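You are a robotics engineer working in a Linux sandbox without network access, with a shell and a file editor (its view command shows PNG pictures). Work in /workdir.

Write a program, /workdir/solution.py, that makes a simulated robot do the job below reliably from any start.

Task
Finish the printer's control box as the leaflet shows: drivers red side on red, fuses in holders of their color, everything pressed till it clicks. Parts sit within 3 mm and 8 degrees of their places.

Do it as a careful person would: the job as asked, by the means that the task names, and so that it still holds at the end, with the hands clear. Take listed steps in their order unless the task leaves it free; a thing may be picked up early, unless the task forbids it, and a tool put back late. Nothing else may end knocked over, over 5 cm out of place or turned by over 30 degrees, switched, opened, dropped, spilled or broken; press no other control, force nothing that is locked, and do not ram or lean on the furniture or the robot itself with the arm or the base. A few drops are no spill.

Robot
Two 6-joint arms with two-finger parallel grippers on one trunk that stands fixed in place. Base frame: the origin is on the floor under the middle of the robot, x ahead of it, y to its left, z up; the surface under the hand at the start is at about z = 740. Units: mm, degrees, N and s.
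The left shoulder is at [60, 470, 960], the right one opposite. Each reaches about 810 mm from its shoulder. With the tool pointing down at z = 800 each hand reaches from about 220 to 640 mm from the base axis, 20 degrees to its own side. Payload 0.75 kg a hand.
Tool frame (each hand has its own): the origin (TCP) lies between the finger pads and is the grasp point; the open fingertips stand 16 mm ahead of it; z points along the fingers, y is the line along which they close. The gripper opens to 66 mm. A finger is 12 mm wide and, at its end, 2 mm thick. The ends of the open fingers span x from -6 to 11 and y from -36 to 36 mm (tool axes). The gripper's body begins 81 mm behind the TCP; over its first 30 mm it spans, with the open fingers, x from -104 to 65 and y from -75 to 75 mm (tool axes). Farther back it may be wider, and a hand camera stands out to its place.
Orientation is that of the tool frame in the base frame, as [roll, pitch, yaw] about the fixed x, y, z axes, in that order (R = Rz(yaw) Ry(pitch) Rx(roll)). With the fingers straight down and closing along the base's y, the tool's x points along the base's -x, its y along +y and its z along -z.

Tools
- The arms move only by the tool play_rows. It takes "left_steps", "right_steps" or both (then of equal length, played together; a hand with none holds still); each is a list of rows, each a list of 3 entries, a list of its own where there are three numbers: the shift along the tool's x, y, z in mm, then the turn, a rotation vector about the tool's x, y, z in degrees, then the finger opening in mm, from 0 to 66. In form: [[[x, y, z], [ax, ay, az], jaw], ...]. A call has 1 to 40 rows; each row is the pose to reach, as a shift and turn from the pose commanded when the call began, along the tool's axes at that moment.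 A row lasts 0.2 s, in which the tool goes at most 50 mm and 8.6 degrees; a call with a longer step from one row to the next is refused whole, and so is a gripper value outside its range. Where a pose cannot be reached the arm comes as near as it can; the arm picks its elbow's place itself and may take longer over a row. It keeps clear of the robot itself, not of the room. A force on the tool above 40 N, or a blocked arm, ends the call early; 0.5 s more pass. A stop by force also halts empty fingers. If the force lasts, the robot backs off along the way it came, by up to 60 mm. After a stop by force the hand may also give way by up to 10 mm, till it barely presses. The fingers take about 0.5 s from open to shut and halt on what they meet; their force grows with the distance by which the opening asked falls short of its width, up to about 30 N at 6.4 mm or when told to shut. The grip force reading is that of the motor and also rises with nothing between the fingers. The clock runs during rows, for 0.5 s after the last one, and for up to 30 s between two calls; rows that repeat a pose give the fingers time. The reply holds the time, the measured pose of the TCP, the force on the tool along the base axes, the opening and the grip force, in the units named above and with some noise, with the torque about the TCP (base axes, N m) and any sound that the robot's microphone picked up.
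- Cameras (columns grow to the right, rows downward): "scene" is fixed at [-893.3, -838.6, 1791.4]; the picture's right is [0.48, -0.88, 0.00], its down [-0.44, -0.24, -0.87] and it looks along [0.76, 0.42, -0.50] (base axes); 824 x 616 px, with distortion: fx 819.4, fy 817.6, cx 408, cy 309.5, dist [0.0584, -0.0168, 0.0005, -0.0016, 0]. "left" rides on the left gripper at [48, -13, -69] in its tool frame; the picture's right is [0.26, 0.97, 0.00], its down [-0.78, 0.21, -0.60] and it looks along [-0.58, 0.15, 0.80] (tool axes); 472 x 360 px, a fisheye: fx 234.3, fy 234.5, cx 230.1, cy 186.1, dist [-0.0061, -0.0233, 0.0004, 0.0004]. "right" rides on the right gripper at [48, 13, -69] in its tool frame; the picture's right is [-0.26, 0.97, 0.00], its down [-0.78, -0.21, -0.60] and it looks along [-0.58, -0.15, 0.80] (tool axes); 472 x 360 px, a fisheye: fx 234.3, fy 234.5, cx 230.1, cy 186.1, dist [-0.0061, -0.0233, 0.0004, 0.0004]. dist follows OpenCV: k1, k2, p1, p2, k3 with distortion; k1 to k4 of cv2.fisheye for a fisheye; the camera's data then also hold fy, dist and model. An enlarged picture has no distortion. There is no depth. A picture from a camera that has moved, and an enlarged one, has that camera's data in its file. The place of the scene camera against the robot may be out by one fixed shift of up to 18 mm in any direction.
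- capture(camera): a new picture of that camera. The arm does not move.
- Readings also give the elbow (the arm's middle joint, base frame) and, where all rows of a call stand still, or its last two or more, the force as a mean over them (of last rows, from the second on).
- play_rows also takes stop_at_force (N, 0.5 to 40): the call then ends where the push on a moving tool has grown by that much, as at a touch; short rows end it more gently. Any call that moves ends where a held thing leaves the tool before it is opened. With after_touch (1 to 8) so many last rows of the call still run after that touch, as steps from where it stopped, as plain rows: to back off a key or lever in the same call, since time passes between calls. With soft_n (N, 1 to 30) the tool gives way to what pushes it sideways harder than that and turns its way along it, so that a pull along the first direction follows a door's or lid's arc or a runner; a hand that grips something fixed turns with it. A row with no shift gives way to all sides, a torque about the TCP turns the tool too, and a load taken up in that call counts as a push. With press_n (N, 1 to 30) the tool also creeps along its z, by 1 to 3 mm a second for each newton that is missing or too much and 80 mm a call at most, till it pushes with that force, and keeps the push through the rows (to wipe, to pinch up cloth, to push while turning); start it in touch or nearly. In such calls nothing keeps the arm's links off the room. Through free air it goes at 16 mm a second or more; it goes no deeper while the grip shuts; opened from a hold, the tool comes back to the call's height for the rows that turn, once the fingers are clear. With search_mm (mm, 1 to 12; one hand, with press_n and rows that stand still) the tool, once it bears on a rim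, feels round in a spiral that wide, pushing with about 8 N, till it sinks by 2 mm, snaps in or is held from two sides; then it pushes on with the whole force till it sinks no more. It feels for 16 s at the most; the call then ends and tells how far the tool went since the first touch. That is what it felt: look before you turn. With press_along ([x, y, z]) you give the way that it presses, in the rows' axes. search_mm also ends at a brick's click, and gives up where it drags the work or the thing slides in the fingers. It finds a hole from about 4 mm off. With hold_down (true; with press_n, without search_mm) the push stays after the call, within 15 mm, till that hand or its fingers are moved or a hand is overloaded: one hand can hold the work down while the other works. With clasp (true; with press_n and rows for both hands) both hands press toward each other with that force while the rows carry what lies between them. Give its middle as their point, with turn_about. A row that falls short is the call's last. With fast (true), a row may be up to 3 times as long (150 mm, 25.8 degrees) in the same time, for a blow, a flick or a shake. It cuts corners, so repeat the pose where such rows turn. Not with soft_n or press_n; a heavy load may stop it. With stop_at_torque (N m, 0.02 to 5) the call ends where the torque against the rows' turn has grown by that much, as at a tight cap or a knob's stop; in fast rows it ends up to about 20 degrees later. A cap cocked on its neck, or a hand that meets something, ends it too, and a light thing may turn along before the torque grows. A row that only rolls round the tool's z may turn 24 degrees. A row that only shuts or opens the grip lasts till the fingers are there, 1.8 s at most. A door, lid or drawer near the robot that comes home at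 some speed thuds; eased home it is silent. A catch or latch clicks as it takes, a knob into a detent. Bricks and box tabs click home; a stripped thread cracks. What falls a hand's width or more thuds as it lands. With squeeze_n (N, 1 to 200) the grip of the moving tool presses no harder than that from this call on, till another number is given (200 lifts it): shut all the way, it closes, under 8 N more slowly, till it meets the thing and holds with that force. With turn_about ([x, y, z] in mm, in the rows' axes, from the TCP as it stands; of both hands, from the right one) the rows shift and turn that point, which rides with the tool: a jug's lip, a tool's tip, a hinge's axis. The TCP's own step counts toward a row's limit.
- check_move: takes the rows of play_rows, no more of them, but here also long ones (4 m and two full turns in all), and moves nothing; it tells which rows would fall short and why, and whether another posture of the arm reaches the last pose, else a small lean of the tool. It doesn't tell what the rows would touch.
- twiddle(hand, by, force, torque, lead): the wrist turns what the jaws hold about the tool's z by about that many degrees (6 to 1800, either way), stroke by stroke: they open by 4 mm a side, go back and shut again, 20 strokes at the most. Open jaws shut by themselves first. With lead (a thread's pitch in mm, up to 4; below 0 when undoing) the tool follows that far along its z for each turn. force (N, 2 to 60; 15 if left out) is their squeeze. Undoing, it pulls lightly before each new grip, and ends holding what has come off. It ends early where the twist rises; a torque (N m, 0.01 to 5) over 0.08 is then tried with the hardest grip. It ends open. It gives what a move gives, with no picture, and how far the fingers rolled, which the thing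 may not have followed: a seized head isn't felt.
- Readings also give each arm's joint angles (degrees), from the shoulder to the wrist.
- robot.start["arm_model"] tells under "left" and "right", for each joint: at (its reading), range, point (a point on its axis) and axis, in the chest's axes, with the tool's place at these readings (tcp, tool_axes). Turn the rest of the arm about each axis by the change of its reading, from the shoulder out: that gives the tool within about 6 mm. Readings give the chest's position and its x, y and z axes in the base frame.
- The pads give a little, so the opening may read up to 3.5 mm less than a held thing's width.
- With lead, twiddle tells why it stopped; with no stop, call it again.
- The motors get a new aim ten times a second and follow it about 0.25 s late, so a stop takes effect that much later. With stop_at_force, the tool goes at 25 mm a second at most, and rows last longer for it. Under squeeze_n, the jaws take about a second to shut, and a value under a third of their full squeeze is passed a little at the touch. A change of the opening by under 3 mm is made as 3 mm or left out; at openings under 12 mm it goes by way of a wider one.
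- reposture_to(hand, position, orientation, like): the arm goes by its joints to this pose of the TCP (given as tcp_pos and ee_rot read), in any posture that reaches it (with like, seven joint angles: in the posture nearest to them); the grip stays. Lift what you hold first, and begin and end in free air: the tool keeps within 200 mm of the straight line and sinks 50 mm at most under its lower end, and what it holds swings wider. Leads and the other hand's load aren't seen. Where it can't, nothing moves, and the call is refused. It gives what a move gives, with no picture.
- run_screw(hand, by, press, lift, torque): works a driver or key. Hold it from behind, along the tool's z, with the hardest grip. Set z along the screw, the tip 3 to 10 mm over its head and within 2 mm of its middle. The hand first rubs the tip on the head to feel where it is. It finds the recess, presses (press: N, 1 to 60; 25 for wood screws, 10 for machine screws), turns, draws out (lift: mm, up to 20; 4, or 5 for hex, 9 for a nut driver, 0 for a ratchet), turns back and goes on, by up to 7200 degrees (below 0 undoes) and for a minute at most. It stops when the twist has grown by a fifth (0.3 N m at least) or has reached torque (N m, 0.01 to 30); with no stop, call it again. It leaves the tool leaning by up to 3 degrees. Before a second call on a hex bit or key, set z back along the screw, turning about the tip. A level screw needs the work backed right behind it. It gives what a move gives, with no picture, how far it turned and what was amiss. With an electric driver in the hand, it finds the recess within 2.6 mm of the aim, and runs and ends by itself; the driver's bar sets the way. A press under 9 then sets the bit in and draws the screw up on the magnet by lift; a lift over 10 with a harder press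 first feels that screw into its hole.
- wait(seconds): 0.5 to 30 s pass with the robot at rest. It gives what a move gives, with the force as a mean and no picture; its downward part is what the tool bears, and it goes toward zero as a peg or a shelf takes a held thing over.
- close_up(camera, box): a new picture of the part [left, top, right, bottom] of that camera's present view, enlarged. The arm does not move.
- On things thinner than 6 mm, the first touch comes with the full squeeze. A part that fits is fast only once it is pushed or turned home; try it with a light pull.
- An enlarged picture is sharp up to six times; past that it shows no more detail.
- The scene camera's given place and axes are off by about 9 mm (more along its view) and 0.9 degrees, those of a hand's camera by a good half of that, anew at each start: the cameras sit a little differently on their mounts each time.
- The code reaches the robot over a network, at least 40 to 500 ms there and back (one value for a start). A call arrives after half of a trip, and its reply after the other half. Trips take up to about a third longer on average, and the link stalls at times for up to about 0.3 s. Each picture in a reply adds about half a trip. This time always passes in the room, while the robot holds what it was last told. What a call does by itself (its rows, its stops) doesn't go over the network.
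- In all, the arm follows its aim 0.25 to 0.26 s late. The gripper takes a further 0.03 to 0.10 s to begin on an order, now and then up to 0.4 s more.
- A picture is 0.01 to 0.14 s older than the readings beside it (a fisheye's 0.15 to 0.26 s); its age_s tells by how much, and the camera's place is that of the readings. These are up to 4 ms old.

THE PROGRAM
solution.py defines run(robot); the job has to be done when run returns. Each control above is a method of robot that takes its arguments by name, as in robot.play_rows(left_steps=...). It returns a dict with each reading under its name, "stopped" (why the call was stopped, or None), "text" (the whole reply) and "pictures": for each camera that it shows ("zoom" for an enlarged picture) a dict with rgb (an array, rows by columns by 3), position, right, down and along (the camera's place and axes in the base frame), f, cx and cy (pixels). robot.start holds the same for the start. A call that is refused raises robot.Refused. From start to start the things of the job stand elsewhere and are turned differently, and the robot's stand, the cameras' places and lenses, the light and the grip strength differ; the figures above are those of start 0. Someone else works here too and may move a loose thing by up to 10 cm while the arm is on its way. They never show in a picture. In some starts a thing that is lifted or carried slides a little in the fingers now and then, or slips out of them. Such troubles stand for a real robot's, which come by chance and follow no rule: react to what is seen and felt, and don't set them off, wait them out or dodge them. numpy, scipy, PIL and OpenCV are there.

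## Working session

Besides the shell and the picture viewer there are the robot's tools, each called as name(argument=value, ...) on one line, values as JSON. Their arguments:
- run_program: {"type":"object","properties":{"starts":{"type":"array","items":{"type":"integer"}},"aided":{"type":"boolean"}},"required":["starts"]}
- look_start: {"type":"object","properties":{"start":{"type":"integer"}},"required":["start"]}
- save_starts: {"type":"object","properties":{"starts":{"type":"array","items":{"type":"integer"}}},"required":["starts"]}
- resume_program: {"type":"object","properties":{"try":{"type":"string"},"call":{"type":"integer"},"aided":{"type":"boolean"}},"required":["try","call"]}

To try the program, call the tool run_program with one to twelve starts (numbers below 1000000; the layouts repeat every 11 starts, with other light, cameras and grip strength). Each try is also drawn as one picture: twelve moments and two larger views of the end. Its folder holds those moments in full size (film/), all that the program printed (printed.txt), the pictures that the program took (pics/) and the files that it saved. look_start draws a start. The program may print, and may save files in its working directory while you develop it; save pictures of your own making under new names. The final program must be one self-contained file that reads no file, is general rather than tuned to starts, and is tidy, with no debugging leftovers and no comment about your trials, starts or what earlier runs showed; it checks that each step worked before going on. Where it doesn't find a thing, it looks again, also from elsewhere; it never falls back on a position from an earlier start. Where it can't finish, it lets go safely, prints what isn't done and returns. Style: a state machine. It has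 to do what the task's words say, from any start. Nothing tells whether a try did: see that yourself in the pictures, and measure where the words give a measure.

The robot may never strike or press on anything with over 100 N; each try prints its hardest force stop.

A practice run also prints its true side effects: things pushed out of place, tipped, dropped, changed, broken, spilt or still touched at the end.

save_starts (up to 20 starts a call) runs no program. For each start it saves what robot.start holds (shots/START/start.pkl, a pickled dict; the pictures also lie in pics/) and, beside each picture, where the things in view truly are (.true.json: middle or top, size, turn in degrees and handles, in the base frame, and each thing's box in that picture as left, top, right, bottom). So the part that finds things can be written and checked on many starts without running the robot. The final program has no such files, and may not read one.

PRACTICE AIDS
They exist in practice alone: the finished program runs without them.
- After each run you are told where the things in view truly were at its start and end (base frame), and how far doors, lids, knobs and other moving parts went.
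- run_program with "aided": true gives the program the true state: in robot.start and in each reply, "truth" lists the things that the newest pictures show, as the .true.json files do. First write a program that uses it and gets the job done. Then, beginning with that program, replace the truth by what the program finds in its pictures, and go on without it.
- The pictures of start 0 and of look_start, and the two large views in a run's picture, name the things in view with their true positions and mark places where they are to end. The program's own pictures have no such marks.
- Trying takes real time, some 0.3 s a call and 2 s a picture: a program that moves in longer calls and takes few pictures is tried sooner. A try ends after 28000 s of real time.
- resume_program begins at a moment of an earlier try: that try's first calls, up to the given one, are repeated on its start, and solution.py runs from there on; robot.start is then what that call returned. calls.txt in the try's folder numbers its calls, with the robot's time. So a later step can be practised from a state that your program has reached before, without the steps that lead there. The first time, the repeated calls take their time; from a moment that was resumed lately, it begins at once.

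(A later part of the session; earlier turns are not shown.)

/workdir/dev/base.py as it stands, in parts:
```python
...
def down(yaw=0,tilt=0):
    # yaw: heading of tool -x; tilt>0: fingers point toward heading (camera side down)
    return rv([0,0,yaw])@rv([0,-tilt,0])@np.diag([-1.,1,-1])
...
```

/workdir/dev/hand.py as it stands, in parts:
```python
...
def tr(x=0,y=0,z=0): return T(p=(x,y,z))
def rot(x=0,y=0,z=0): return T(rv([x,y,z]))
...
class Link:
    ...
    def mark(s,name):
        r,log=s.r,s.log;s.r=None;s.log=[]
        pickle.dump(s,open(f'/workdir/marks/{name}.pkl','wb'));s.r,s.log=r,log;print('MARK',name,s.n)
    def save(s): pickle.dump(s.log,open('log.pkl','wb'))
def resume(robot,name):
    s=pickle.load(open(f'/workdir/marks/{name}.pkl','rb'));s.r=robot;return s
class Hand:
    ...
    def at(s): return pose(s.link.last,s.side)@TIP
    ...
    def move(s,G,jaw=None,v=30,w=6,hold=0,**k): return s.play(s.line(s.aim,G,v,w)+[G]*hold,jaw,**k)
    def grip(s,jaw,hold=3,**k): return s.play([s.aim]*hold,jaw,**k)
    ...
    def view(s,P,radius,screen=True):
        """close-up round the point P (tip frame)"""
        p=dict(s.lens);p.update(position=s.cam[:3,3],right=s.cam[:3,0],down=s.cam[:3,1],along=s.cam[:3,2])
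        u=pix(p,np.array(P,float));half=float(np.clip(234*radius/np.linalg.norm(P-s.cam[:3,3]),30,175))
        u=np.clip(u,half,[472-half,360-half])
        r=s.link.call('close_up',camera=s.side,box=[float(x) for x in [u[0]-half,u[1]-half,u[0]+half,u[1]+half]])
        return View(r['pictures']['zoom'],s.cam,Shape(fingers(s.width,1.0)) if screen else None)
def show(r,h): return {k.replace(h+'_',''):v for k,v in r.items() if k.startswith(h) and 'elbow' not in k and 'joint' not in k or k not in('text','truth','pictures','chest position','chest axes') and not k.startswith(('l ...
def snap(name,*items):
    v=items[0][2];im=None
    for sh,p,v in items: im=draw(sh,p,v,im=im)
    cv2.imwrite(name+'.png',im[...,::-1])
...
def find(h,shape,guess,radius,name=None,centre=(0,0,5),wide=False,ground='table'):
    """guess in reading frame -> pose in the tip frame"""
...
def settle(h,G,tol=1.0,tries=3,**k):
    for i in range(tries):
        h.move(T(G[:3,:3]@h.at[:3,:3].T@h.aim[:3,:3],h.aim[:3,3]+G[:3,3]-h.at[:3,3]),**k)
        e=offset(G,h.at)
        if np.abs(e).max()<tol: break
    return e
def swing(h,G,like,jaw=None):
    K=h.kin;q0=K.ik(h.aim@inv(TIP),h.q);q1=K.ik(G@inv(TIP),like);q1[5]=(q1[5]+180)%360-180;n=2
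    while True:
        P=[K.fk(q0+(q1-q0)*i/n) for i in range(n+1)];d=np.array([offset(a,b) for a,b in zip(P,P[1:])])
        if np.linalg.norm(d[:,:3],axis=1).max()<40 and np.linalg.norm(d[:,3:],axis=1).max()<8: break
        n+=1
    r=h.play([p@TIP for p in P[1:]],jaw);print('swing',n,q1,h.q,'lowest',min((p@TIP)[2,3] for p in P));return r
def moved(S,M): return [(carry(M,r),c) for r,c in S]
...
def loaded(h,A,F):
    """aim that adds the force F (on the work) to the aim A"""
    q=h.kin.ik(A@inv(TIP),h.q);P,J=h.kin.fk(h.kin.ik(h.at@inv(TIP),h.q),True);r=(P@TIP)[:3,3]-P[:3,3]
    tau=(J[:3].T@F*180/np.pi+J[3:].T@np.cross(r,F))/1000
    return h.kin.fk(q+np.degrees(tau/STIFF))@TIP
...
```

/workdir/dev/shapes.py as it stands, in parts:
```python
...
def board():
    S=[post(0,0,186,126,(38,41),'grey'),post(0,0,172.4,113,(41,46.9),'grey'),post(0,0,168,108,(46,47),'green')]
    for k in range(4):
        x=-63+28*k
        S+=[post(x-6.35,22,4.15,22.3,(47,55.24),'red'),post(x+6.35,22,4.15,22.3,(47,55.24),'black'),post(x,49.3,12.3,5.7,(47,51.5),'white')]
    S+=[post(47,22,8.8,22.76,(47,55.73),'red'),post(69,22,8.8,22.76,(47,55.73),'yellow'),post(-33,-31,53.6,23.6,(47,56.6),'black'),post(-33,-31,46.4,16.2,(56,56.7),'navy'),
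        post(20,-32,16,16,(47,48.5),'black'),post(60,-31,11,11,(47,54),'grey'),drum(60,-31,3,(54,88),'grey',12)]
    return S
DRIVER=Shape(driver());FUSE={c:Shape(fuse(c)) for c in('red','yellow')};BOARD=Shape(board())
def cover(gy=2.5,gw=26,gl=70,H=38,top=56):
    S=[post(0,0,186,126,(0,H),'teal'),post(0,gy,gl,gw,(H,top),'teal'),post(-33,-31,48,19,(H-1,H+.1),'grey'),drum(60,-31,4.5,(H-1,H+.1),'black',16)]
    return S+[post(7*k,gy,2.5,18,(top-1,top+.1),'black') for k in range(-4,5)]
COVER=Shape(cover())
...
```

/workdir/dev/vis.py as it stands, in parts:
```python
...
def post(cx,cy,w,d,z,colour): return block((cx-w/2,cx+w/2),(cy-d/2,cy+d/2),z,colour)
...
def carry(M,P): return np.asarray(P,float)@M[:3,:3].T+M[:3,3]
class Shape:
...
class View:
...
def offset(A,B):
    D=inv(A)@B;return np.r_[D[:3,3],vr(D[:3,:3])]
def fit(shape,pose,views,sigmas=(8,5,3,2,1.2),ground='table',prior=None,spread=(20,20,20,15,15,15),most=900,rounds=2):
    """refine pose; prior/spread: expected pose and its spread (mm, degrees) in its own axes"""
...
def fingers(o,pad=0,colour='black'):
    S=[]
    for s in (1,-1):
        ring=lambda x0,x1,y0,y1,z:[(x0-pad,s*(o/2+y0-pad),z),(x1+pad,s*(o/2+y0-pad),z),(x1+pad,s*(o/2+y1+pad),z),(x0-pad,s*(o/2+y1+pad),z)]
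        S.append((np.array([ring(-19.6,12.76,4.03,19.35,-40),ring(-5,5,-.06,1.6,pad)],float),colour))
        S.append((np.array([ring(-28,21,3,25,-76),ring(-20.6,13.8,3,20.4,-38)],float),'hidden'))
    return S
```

View /tmp/m.png

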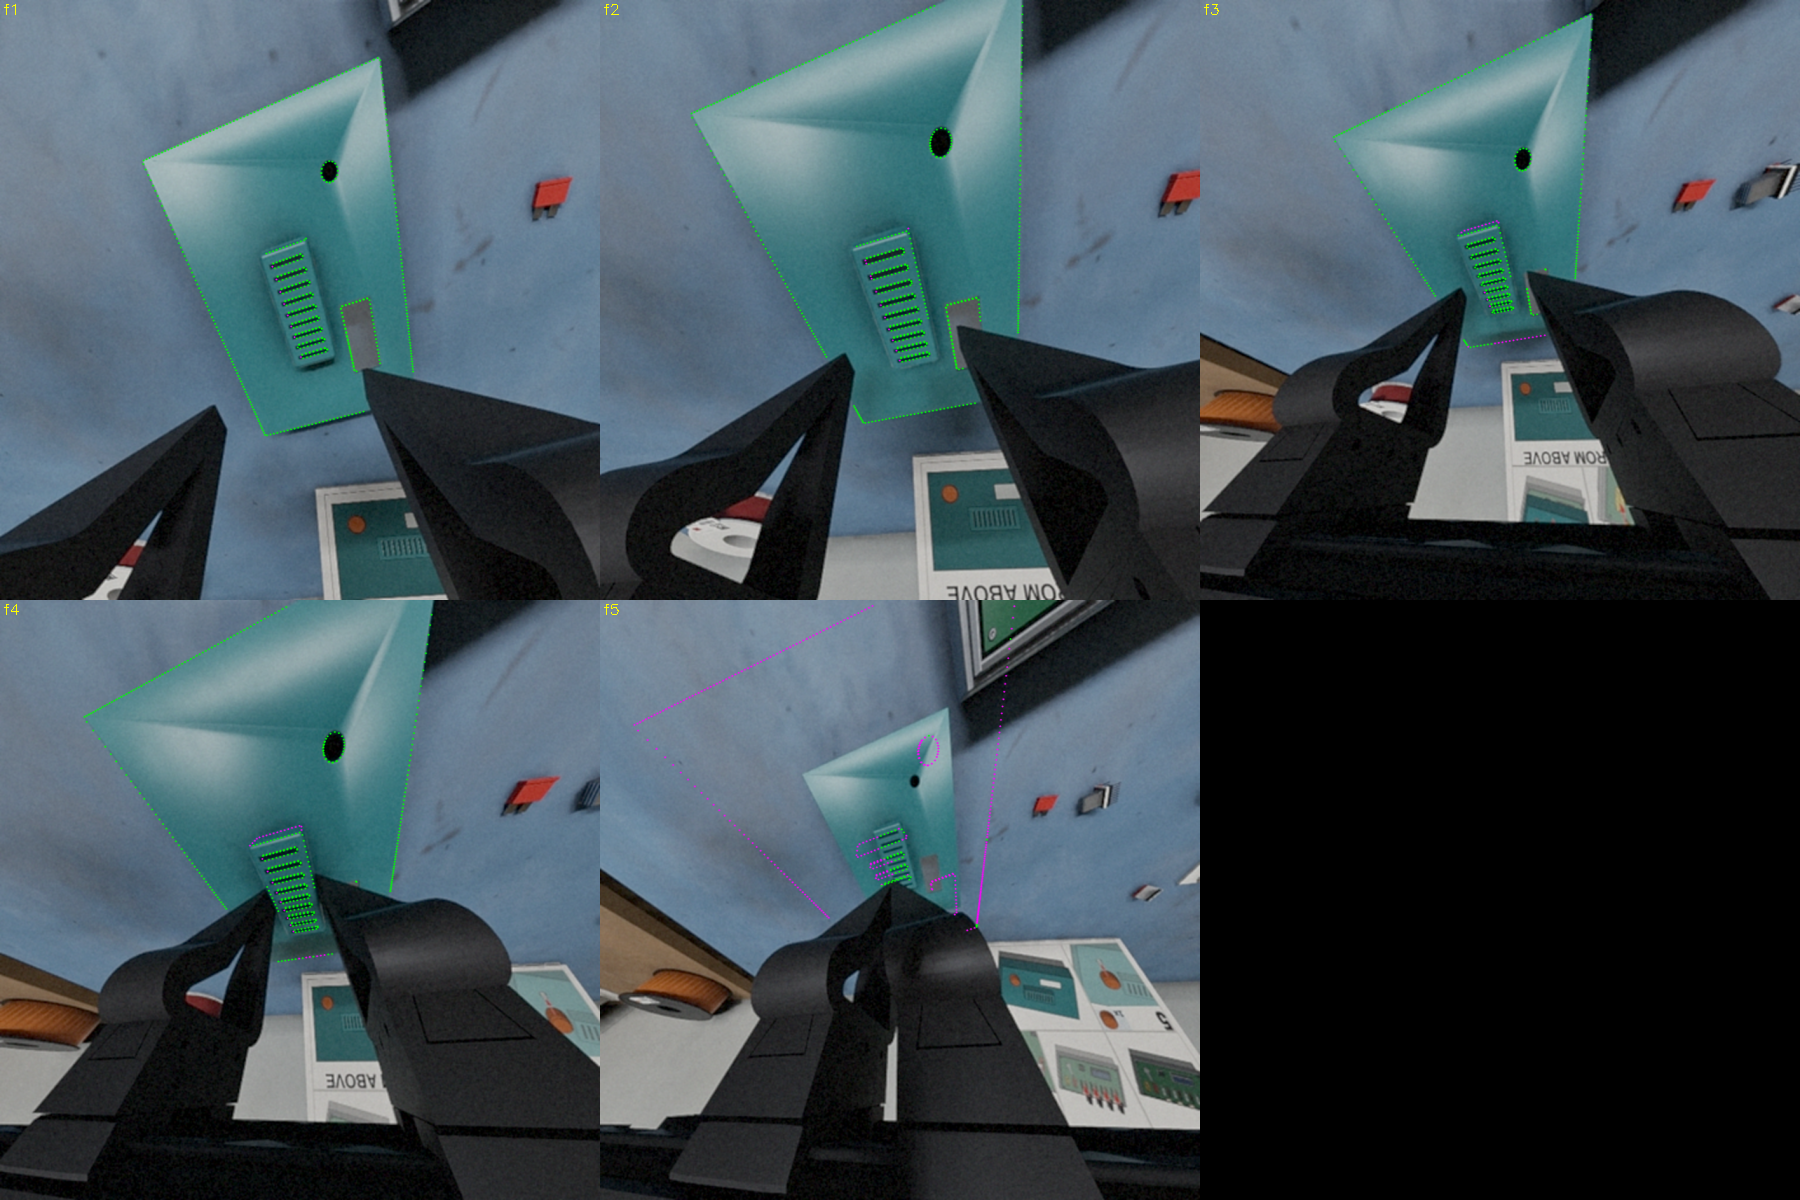

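resume_program(try="023_start1", call=167, aided=true)

```text
start 1: the program ran to its end; ended at 355 s after 75 calls; force stops 0; side effects: cb cover is still touched; picture: runs/024_start1/film.png
truly, at the start (base frame, mm): control box middle [394.0, -30.0, 784.0], turned 90.0 degrees; stepper driver middle [464.0, 196.0, 747.0], turned -76.0 degrees; stepper driver middle [473.0, 131.0, 747.0], turned 112.0 degrees; stepper driver middle [674.0, 122.0, 747.0], turned 80.0 degrees; stepper driver middle [533.0, -23.0, 747.0], turned -67.0 degrees; red fuse middle [533.0, -72.0, 743.0], turned -3.0 degrees; yellow fuse middle [295.0, 82.0, 743.0], turned -165.0 degrees; box cover middle [557.0, -237.0, 768.0], turned -174.0 degrees; menu knob middle [536.0, 97.0, 749.0], turned 33.0 degrees; fuse rack middle [647.0, 205.0, 746.0], turned -90.0 degrees
truly, at the end (base frame, mm): control box middle [366.0, -104.0, 784.0], turned 105.0 degrees; stepper driver middle [361.0, -170.0, 800.0], turned 105.0 degrees; stepper driver middle [674.0, 122.0, 747.0], turned 80.0 degrees; stepper driver middle [533.0, -23.0, 747.0], turned -67.0 degrees; red fuse middle [533.0, -72.0, 743.0], turned -3.0 degrees; yellow fuse middle [323.0, -81.0, 796.0], turned -73.0 degrees; box cover middle [542.0, -240.0, 875.0], turned -177.0 degrees; menu knob middle [536.0, 97.0, 749.0], turned 33.0 degrees; leaflet middle [868.0, -60.0, 873.0], turned -94.0 degrees
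f2 score 0.79 sd [0.16 0.22 0.32 0.4  0.26 0.16] X [-3.91 11.08 86.59] [179.48  -1.88   1.11]
f3 score 0.75 sd [0.21 0.25 0.46 0.42 0.4  0.2 ] X [-2.    2.31 54.23] [179.7   -0.31   0.28]
[1.18 0.76 2.18 0.11 0.01 0.12]
0 0 [547.5, -239.4, 901.4] [0.7, 0.5, -4.2] 29.3 [([544.0, -238.0, 874.0], 2)] 254.5
0 1 [547.8, -239.4, 901.1] [1.2, 0.9, -5.1] 29.3 [([544.0, -238.0, 874.0], 2)] 259.1
0 2 [547.3, -239.8, 901.1] [1.0, 0.3, -5.1] 29.3 [([544.0, -239.0, 873.0], 2)] 263.7
0 3 [548.3, -239.5, 902.0] [3.8, 2.0, -4.5] 29.3 [([544.0, -239.0, 874.0], 2)] 268.4
0 4 [547.3, -240.1, 901.2] [0.5, 0.9, -3.3] 29.3 [([544.0, -239.0, 874.0], 2)] 273.0
0 5 [548.2, -240.0, 901.4] [0.8, 0.7, -3.7] 29.3 [([544.0, -239.0, 874.0], 2)] 277.6
f2 score 0.79 sd [0.16 0.22 0.31 0.4  0.26 0.15] X [ 1.58  2.51 94.14] [-179.88    0.33   -0.11]
f3 score 0.76 sd [0.22 0.26 0.49 0.45 0.42 0.21] X [-0.01  2.3  59.04] [-179.97   -0.4     0.19]
[ 0.03 -0.51  3.18  0.07 -0.01  0.1 ]
1 0 [547.5, -238.8, 901.7] [0.9, 0.6, -4.7] 29.3 [([543.0, -238.0, 875.0], 2)] 295.9
1 1 [547.3, -238.9, 901.6] [0.4, 0.4, -4.1] 29.3 [([543.0, -238.0, 875.0], 2)] 300.6
1 2 [547.1, -239.0, 901.5] [0.1, 0.2, -4.5] 29.3 [([542.0, -238.0, 875.0], 2)] 305.4
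1 3 [547.0, -239.1, 902.0] [1.1, 0.0, -5.7] 29.3 [([542.0, -238.0, 876.0], 2)] 310.0
1 4 [547.5, -238.9, 902.2] [0.5, 0.8, -4.5] 29.3 [([543.0, -238.0, 876.0], 2)] 314.6
1 5 [547.6, -238.6, 902.2] [0.5, 0.0, -4.6] 29.3 [([543.0, -238.0, 876.0], 2)] 319.2
f2 score 0.78 sd [0.16 0.22 0.3  0.4  0.25 0.15] X [ 0.78  4.11 94.07] [-179.69    0.36    0.07]
f3 score 0.77 sd [0.22 0.26 0.49 0.43 0.42 0.2 ] X [-0.18  1.08 59.64] [179.68  -0.12   0.27]
[ 1.16  2.34  3.24 -0.08  0.12 -0.07]
STOP right stopped in row 7 (right hand): the held thing left the tool; the commanded pose is now the measured one
2 0 [549.1, -237.8, 870.0] [-3.7, -2.1, -0.2] 0.0 [([547.0, -237.0, 768.0], 0)] 339.9
f2 score 0.79 sd [0.16 0.23 0.31 0.38 0.25 0.16] X [ 6.92 -2.68 90.89] [-179.91    0.33    0.55]
f3 score 0.77 sd [0.22 0.26 0.48 0.45 0.41 0.21] X [-1.81  4.37 58.13] [179.89  -0.58  -0.22]
[ 1.83 -2.63  2.43  0.31  0.68  0.32]
3 0 [545.5, -241.1, 901.5] [2.6, 0.7, -3.3] 29.3 [([542.0, -240.0, 875.0], 2)] 354.6
MARK coverheld 242
```

```bash
cd /workdir
python3 - <<'EOF'
s=open('/workdir/dev/shapes.py').read()
s=s.replace("S=[post(0,0,186,126,(38,41),'grey'),","S=[post(0,0,172,112,(0,38),'grey'),post(0,0,186,126,(38,41),'grey'),").replace("gy=2.5,gw=26","gy=3,gw=30")
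open('/workdir/dev/shapes.py','w').write(s)
EOF
cat > solution.py <<'EOF'
import sys; sys.path.insert(0,'/workdir/dev')
from hand import *
def run(robot):
    k=resume(robot,'coverheld');L,R=k.L,k.R;B=k.B
    g=tr(0,2.5,41)@rot(x=180)
    X=find(R,COVER,R.at@inv(g),100,'g0',centre=(0,0,38))
    R.move(tr(z=40)@R.aim)
    swing(R,B@tr(z=130)@inv(X),[48,30,70,0,80,120])
    settle(R,B@tr(z=70)@inv(X),tol=2)
    hd=np.degrees(np.arctan2(B[1,3]-470,B[0,3]-60));G=T(down(hd,50),B[:3,3]+[0,0,60])@tr(30,0,-200)
    swing(L,G,[60,20,100,0,0,0],jaw=66)
    k.B,k.X=B,X
    def look(Bl,Cl,name,wide):
        v=L.view(carry(inv(L.at)@Bl,(0,0,60)),135);o=[(x,y,z) for x in np.arange(-wide,wide+1,10) for y in np.arange(-wide,wide+1,10) for z in(0,)]
        Xc,sc,sd=max((fit(COVER,inv(L.at)@tr(*d)@Cl,[v],(16,12,8,5,3,2,1.2),'any',most=400) for d in o),key=lambda f:f[1]);print('cover %.2f'%sc,sd)
        w=View(dict(rgb=v.rgb,f=v.f,cx=v.c[0]+.5,cy=v.c[1]+.5),v.cam,Shape(fingers(66,1)+moved(cover()[:2],Xc)))
        Xb,sc,sd=max((fit(BOARD,tr(*d)@Xc@inv(Cl)@Bl,[w],(12,8,5,3,2,1.2),most=400) for d in [(0,0,0),(4,0,0),(-4,0,0),(0,4,0),(0,-4,0)]),key=lambda f:f[1]);print('box %.2f'%sc,sd,'rel',offset(Xb,Xc),'odo',offset(B,R.at@X))
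        snap(name,(COVER,Xc,v),(BOARD,Xb,w));return L.at@Xb,L.at@Xc
    Bl,Cl=look(B,R.at@X,'g1',20)
    for i in range(3):
        want=R.at@X@inv(Cl)@Bl@tr(z=55)@inv(X);A=R.at@X
        settle(R,want,tol=.7);Bl,Cl=look(Bl,Cl@inv(A)@R.at@X,'g%d'%(i+2),0)
    k.mark('coverover')
    n=(R.at@X)[:3,2]
    print(show(R.move(tr(*(-22*n))@R.aim,v=3),'right'));Bl,Cl=look(Bl,Bl@tr(z=43),'g5',0);A=R.aim
    for f in(5,10,15,20,25,30):
        r=R.move(loaded(R,A,-f*n),v=3);print(f,show(r,'right'))
        if 'heard' in r: break
    Bl,Cl=look(Bl,Bl@tr(z=41),'g6',0)
    R.move(A,v=10);R.grip(46);R.move(tr(z=80)@R.aim);k.B=R.at
    k.mark('covered')
    k.save()
EOF
```

```text
(no output)
```

resume_program(try="024_start1", call=242, aided=true)

```text
start 1: the program ran to its end; ended at 395 s after 31 calls; force stops 0; side effects: none; picture: runs/025_start1/film.png
truly, at the start (base frame, mm): control box middle [394.0, -30.0, 784.0], turned 90.0 degrees; stepper driver middle [464.0, 196.0, 747.0], turned -76.0 degrees; stepper driver middle [473.0, 131.0, 747.0], turned 112.0 degrees; stepper driver middle [674.0, 122.0, 747.0], turned 80.0 degrees; stepper driver middle [533.0, -23.0, 747.0], turned -67.0 degrees; red fuse middle [533.0, -72.0, 743.0], turned -3.0 degrees; yellow fuse middle [295.0, 82.0, 743.0], turned -165.0 degrees; box cover middle [557.0, -237.0, 768.0], turned -174.0 degrees; menu knob middle [536.0, 97.0, 749.0], turned 33.0 degrees; fuse rack middle [647.0, 205.0, 746.0], turned -90.0 degrees
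truly, at the end (base frame, mm): control box middle [364.0, -106.0, 784.0], turned 104.0 degrees; stepper driver middle [357.0, -172.0, 800.0], turned 103.0 degrees; stepper driver middle [674.0, 122.0, 747.0], turned 80.0 degrees; stepper driver middle [533.0, -23.0, 747.0], turned -67.0 degrees; red fuse middle [533.0, -72.0, 743.0], turned -3.0 degrees; yellow fuse middle [321.0, -81.0, 796.0], turned -75.0 degrees; box cover middle [555.0, -238.0, 768.0], turned -177.0 degrees; menu knob middle [536.0, 97.0, 749.0], turned 33.0 degrees; fuse rack middle [647.0, 205.0, 746.0], turned -90.0 degrees
ox 0.29 [2.59 1.12 4.16 0.68 2.28 0.83] rel [25.43  6.27 84.92  2.5   7.   -4.23] odo [-0.41 -1.36 69.6  -0.21 -0.24 -0.42]
cover 0.27 [1.79 1.8  1.19 0.68 0.54 1.03]
box 0.32 [3.27 1.01 5.03 0.77 2.   0.47] rel [ 9.88 -4.92 54.67 -4.96  0.67 -0.01] odo [-20.73 -10.15  36.44  -2.56  -7.36   4.03]
cover 0.35 [2.01 1.53 1.06 0.61 0.67 0.87]
box 0.33 [2.46 2.93 3.57 1.61 1.16 1.88] rel [15.04 -0.96 48.71  3.34 -6.26 -4.38] odo [-29.62  -6.42  35.68   2.53  -8.02   4.64]
cover 0.29 [1.31 0.88 0.82 0.61 0.36 0.59]
box 0.43 [2.18 3.92 4.04 2.38 1.06 2.23] rel [-1.13 -7.4  56.93 -2.02 -1.85  3.01] odo [-45.76  -8.26  41.48  -1.54  -1.96   9.06]
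MARK coverover 261
{'stopped': None, 'time_s': 380.1, 'tcp_pos': [379.4, -142.1, 825.7], 'ee_rot': [167.0, 1.6, 116.0], 'wrist_force': [0.7, 0.4, 2.3], 'torque': [-0.06, 0.08, 0.0], 'grip_width': 0.0, 'gripper_force': 19.9}
cover 0.26 [1.1  0.79 0.86 0.72 0.43 0.54]
box 0.37 [2.06 2.23 2.91 1.18 1.05 1.24] rel [  1.57 -12.75  56.09  -5.58   9.24   6.39] odo [-41.45 -12.59  30.27  -2.6   -2.55   9.41]
5 {'stopped': None, 'time_s': 382.2, 'tcp_pos': [376.8, -144.2, 819.8], 'ee_rot': [167.8, 1.9, 115.9], 'wrist_force': [0.8, 0.2, 3.0], 'torque': [0.06, -0.02, 0.07], 'grip_width': 0.0, 'gripper_force': 20.3}
10 {'stopped': None, 'time_s': 383.7, 'tcp_pos': [371.9, -146.4, 814.3], 'ee_rot': [168.9, 1.7, 115.6], 'wrist_force': [0.6, 0.7, 2.2], 'torque': [0.02, -0.05, -0.04], 'grip_width': 0.0, 'gripper_force': 20.4}
15 {'stopped': None, 'time_s': 385.1, 'tcp_pos': [367.8, -149.9, 808.6], 'ee_rot': [170.0, 2.2, 115.5], 'wrist_force': [-0.2, -1.3, 1.3], 'torque': [0.02, -0.09, 0.05], 'grip_width': 0.0, 'gripper_force': 20.1}
20 {'stopped': None, 'time_s': 386.5, 'tcp_pos': [367.2, -149.4, 807.5], 'ee_rot': [169.9, 1.9, 115.3], 'wrist_force': [1.3, -0.9, 6.7], 'torque': [0.08, -0.13, 0.08], 'grip_width': 0.0, 'gripper_force': 19.9}
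25 {'stopped': None, 'time_s': 387.9, 'tcp_pos': [367.1, -149.5, 807.4], 'ee_rot': [170.0, 1.8, 115.0], 'wrist_force': [1.8, -1.4, 7.3], 'torque': [0.16, -0.16, -0.06], 'grip_width': 0.0, 'gripper_force': 20.7}
30 {'stopped': None, 'time_s': 389.3, 'tcp_pos': [367.2, -149.4, 807.2], 'ee_rot': [170.0, 1.6, 114.7], 'wrist_force': [5.4, 2.9, 14.1], 'torque': [0.0, 0.08, -0.02], 'grip_width': 0.0, 'gripper_force': 20.1}
cover 0.29 [1.26 0.87 0.65 0.52 0.41 0.59]
box 0.36 [2.21 0.96 2.24 0.74 0.78 0.58] rel [ 0.38 -7.63 38.63 -1.98  0.48  3.57] odo [-45.83   4.31  11.28   0.35  -2.32   7.93]
MARK covered 273
```

```bash
cd /workdir; ls dev; wc -l dev/*.py
```

```text
__pycache__
base.py
cal.py
hand.py
kin.py
mont.py
sh.py
shapes.py
vis.py
   58 dev/base.py
   39 dev/cal.py
  116 dev/hand.py
   27 dev/kin.py
   15 dev/mont.py
    9 dev/sh.py
   24 dev/shapes.py
  144 dev/vis.py
  432 total
```

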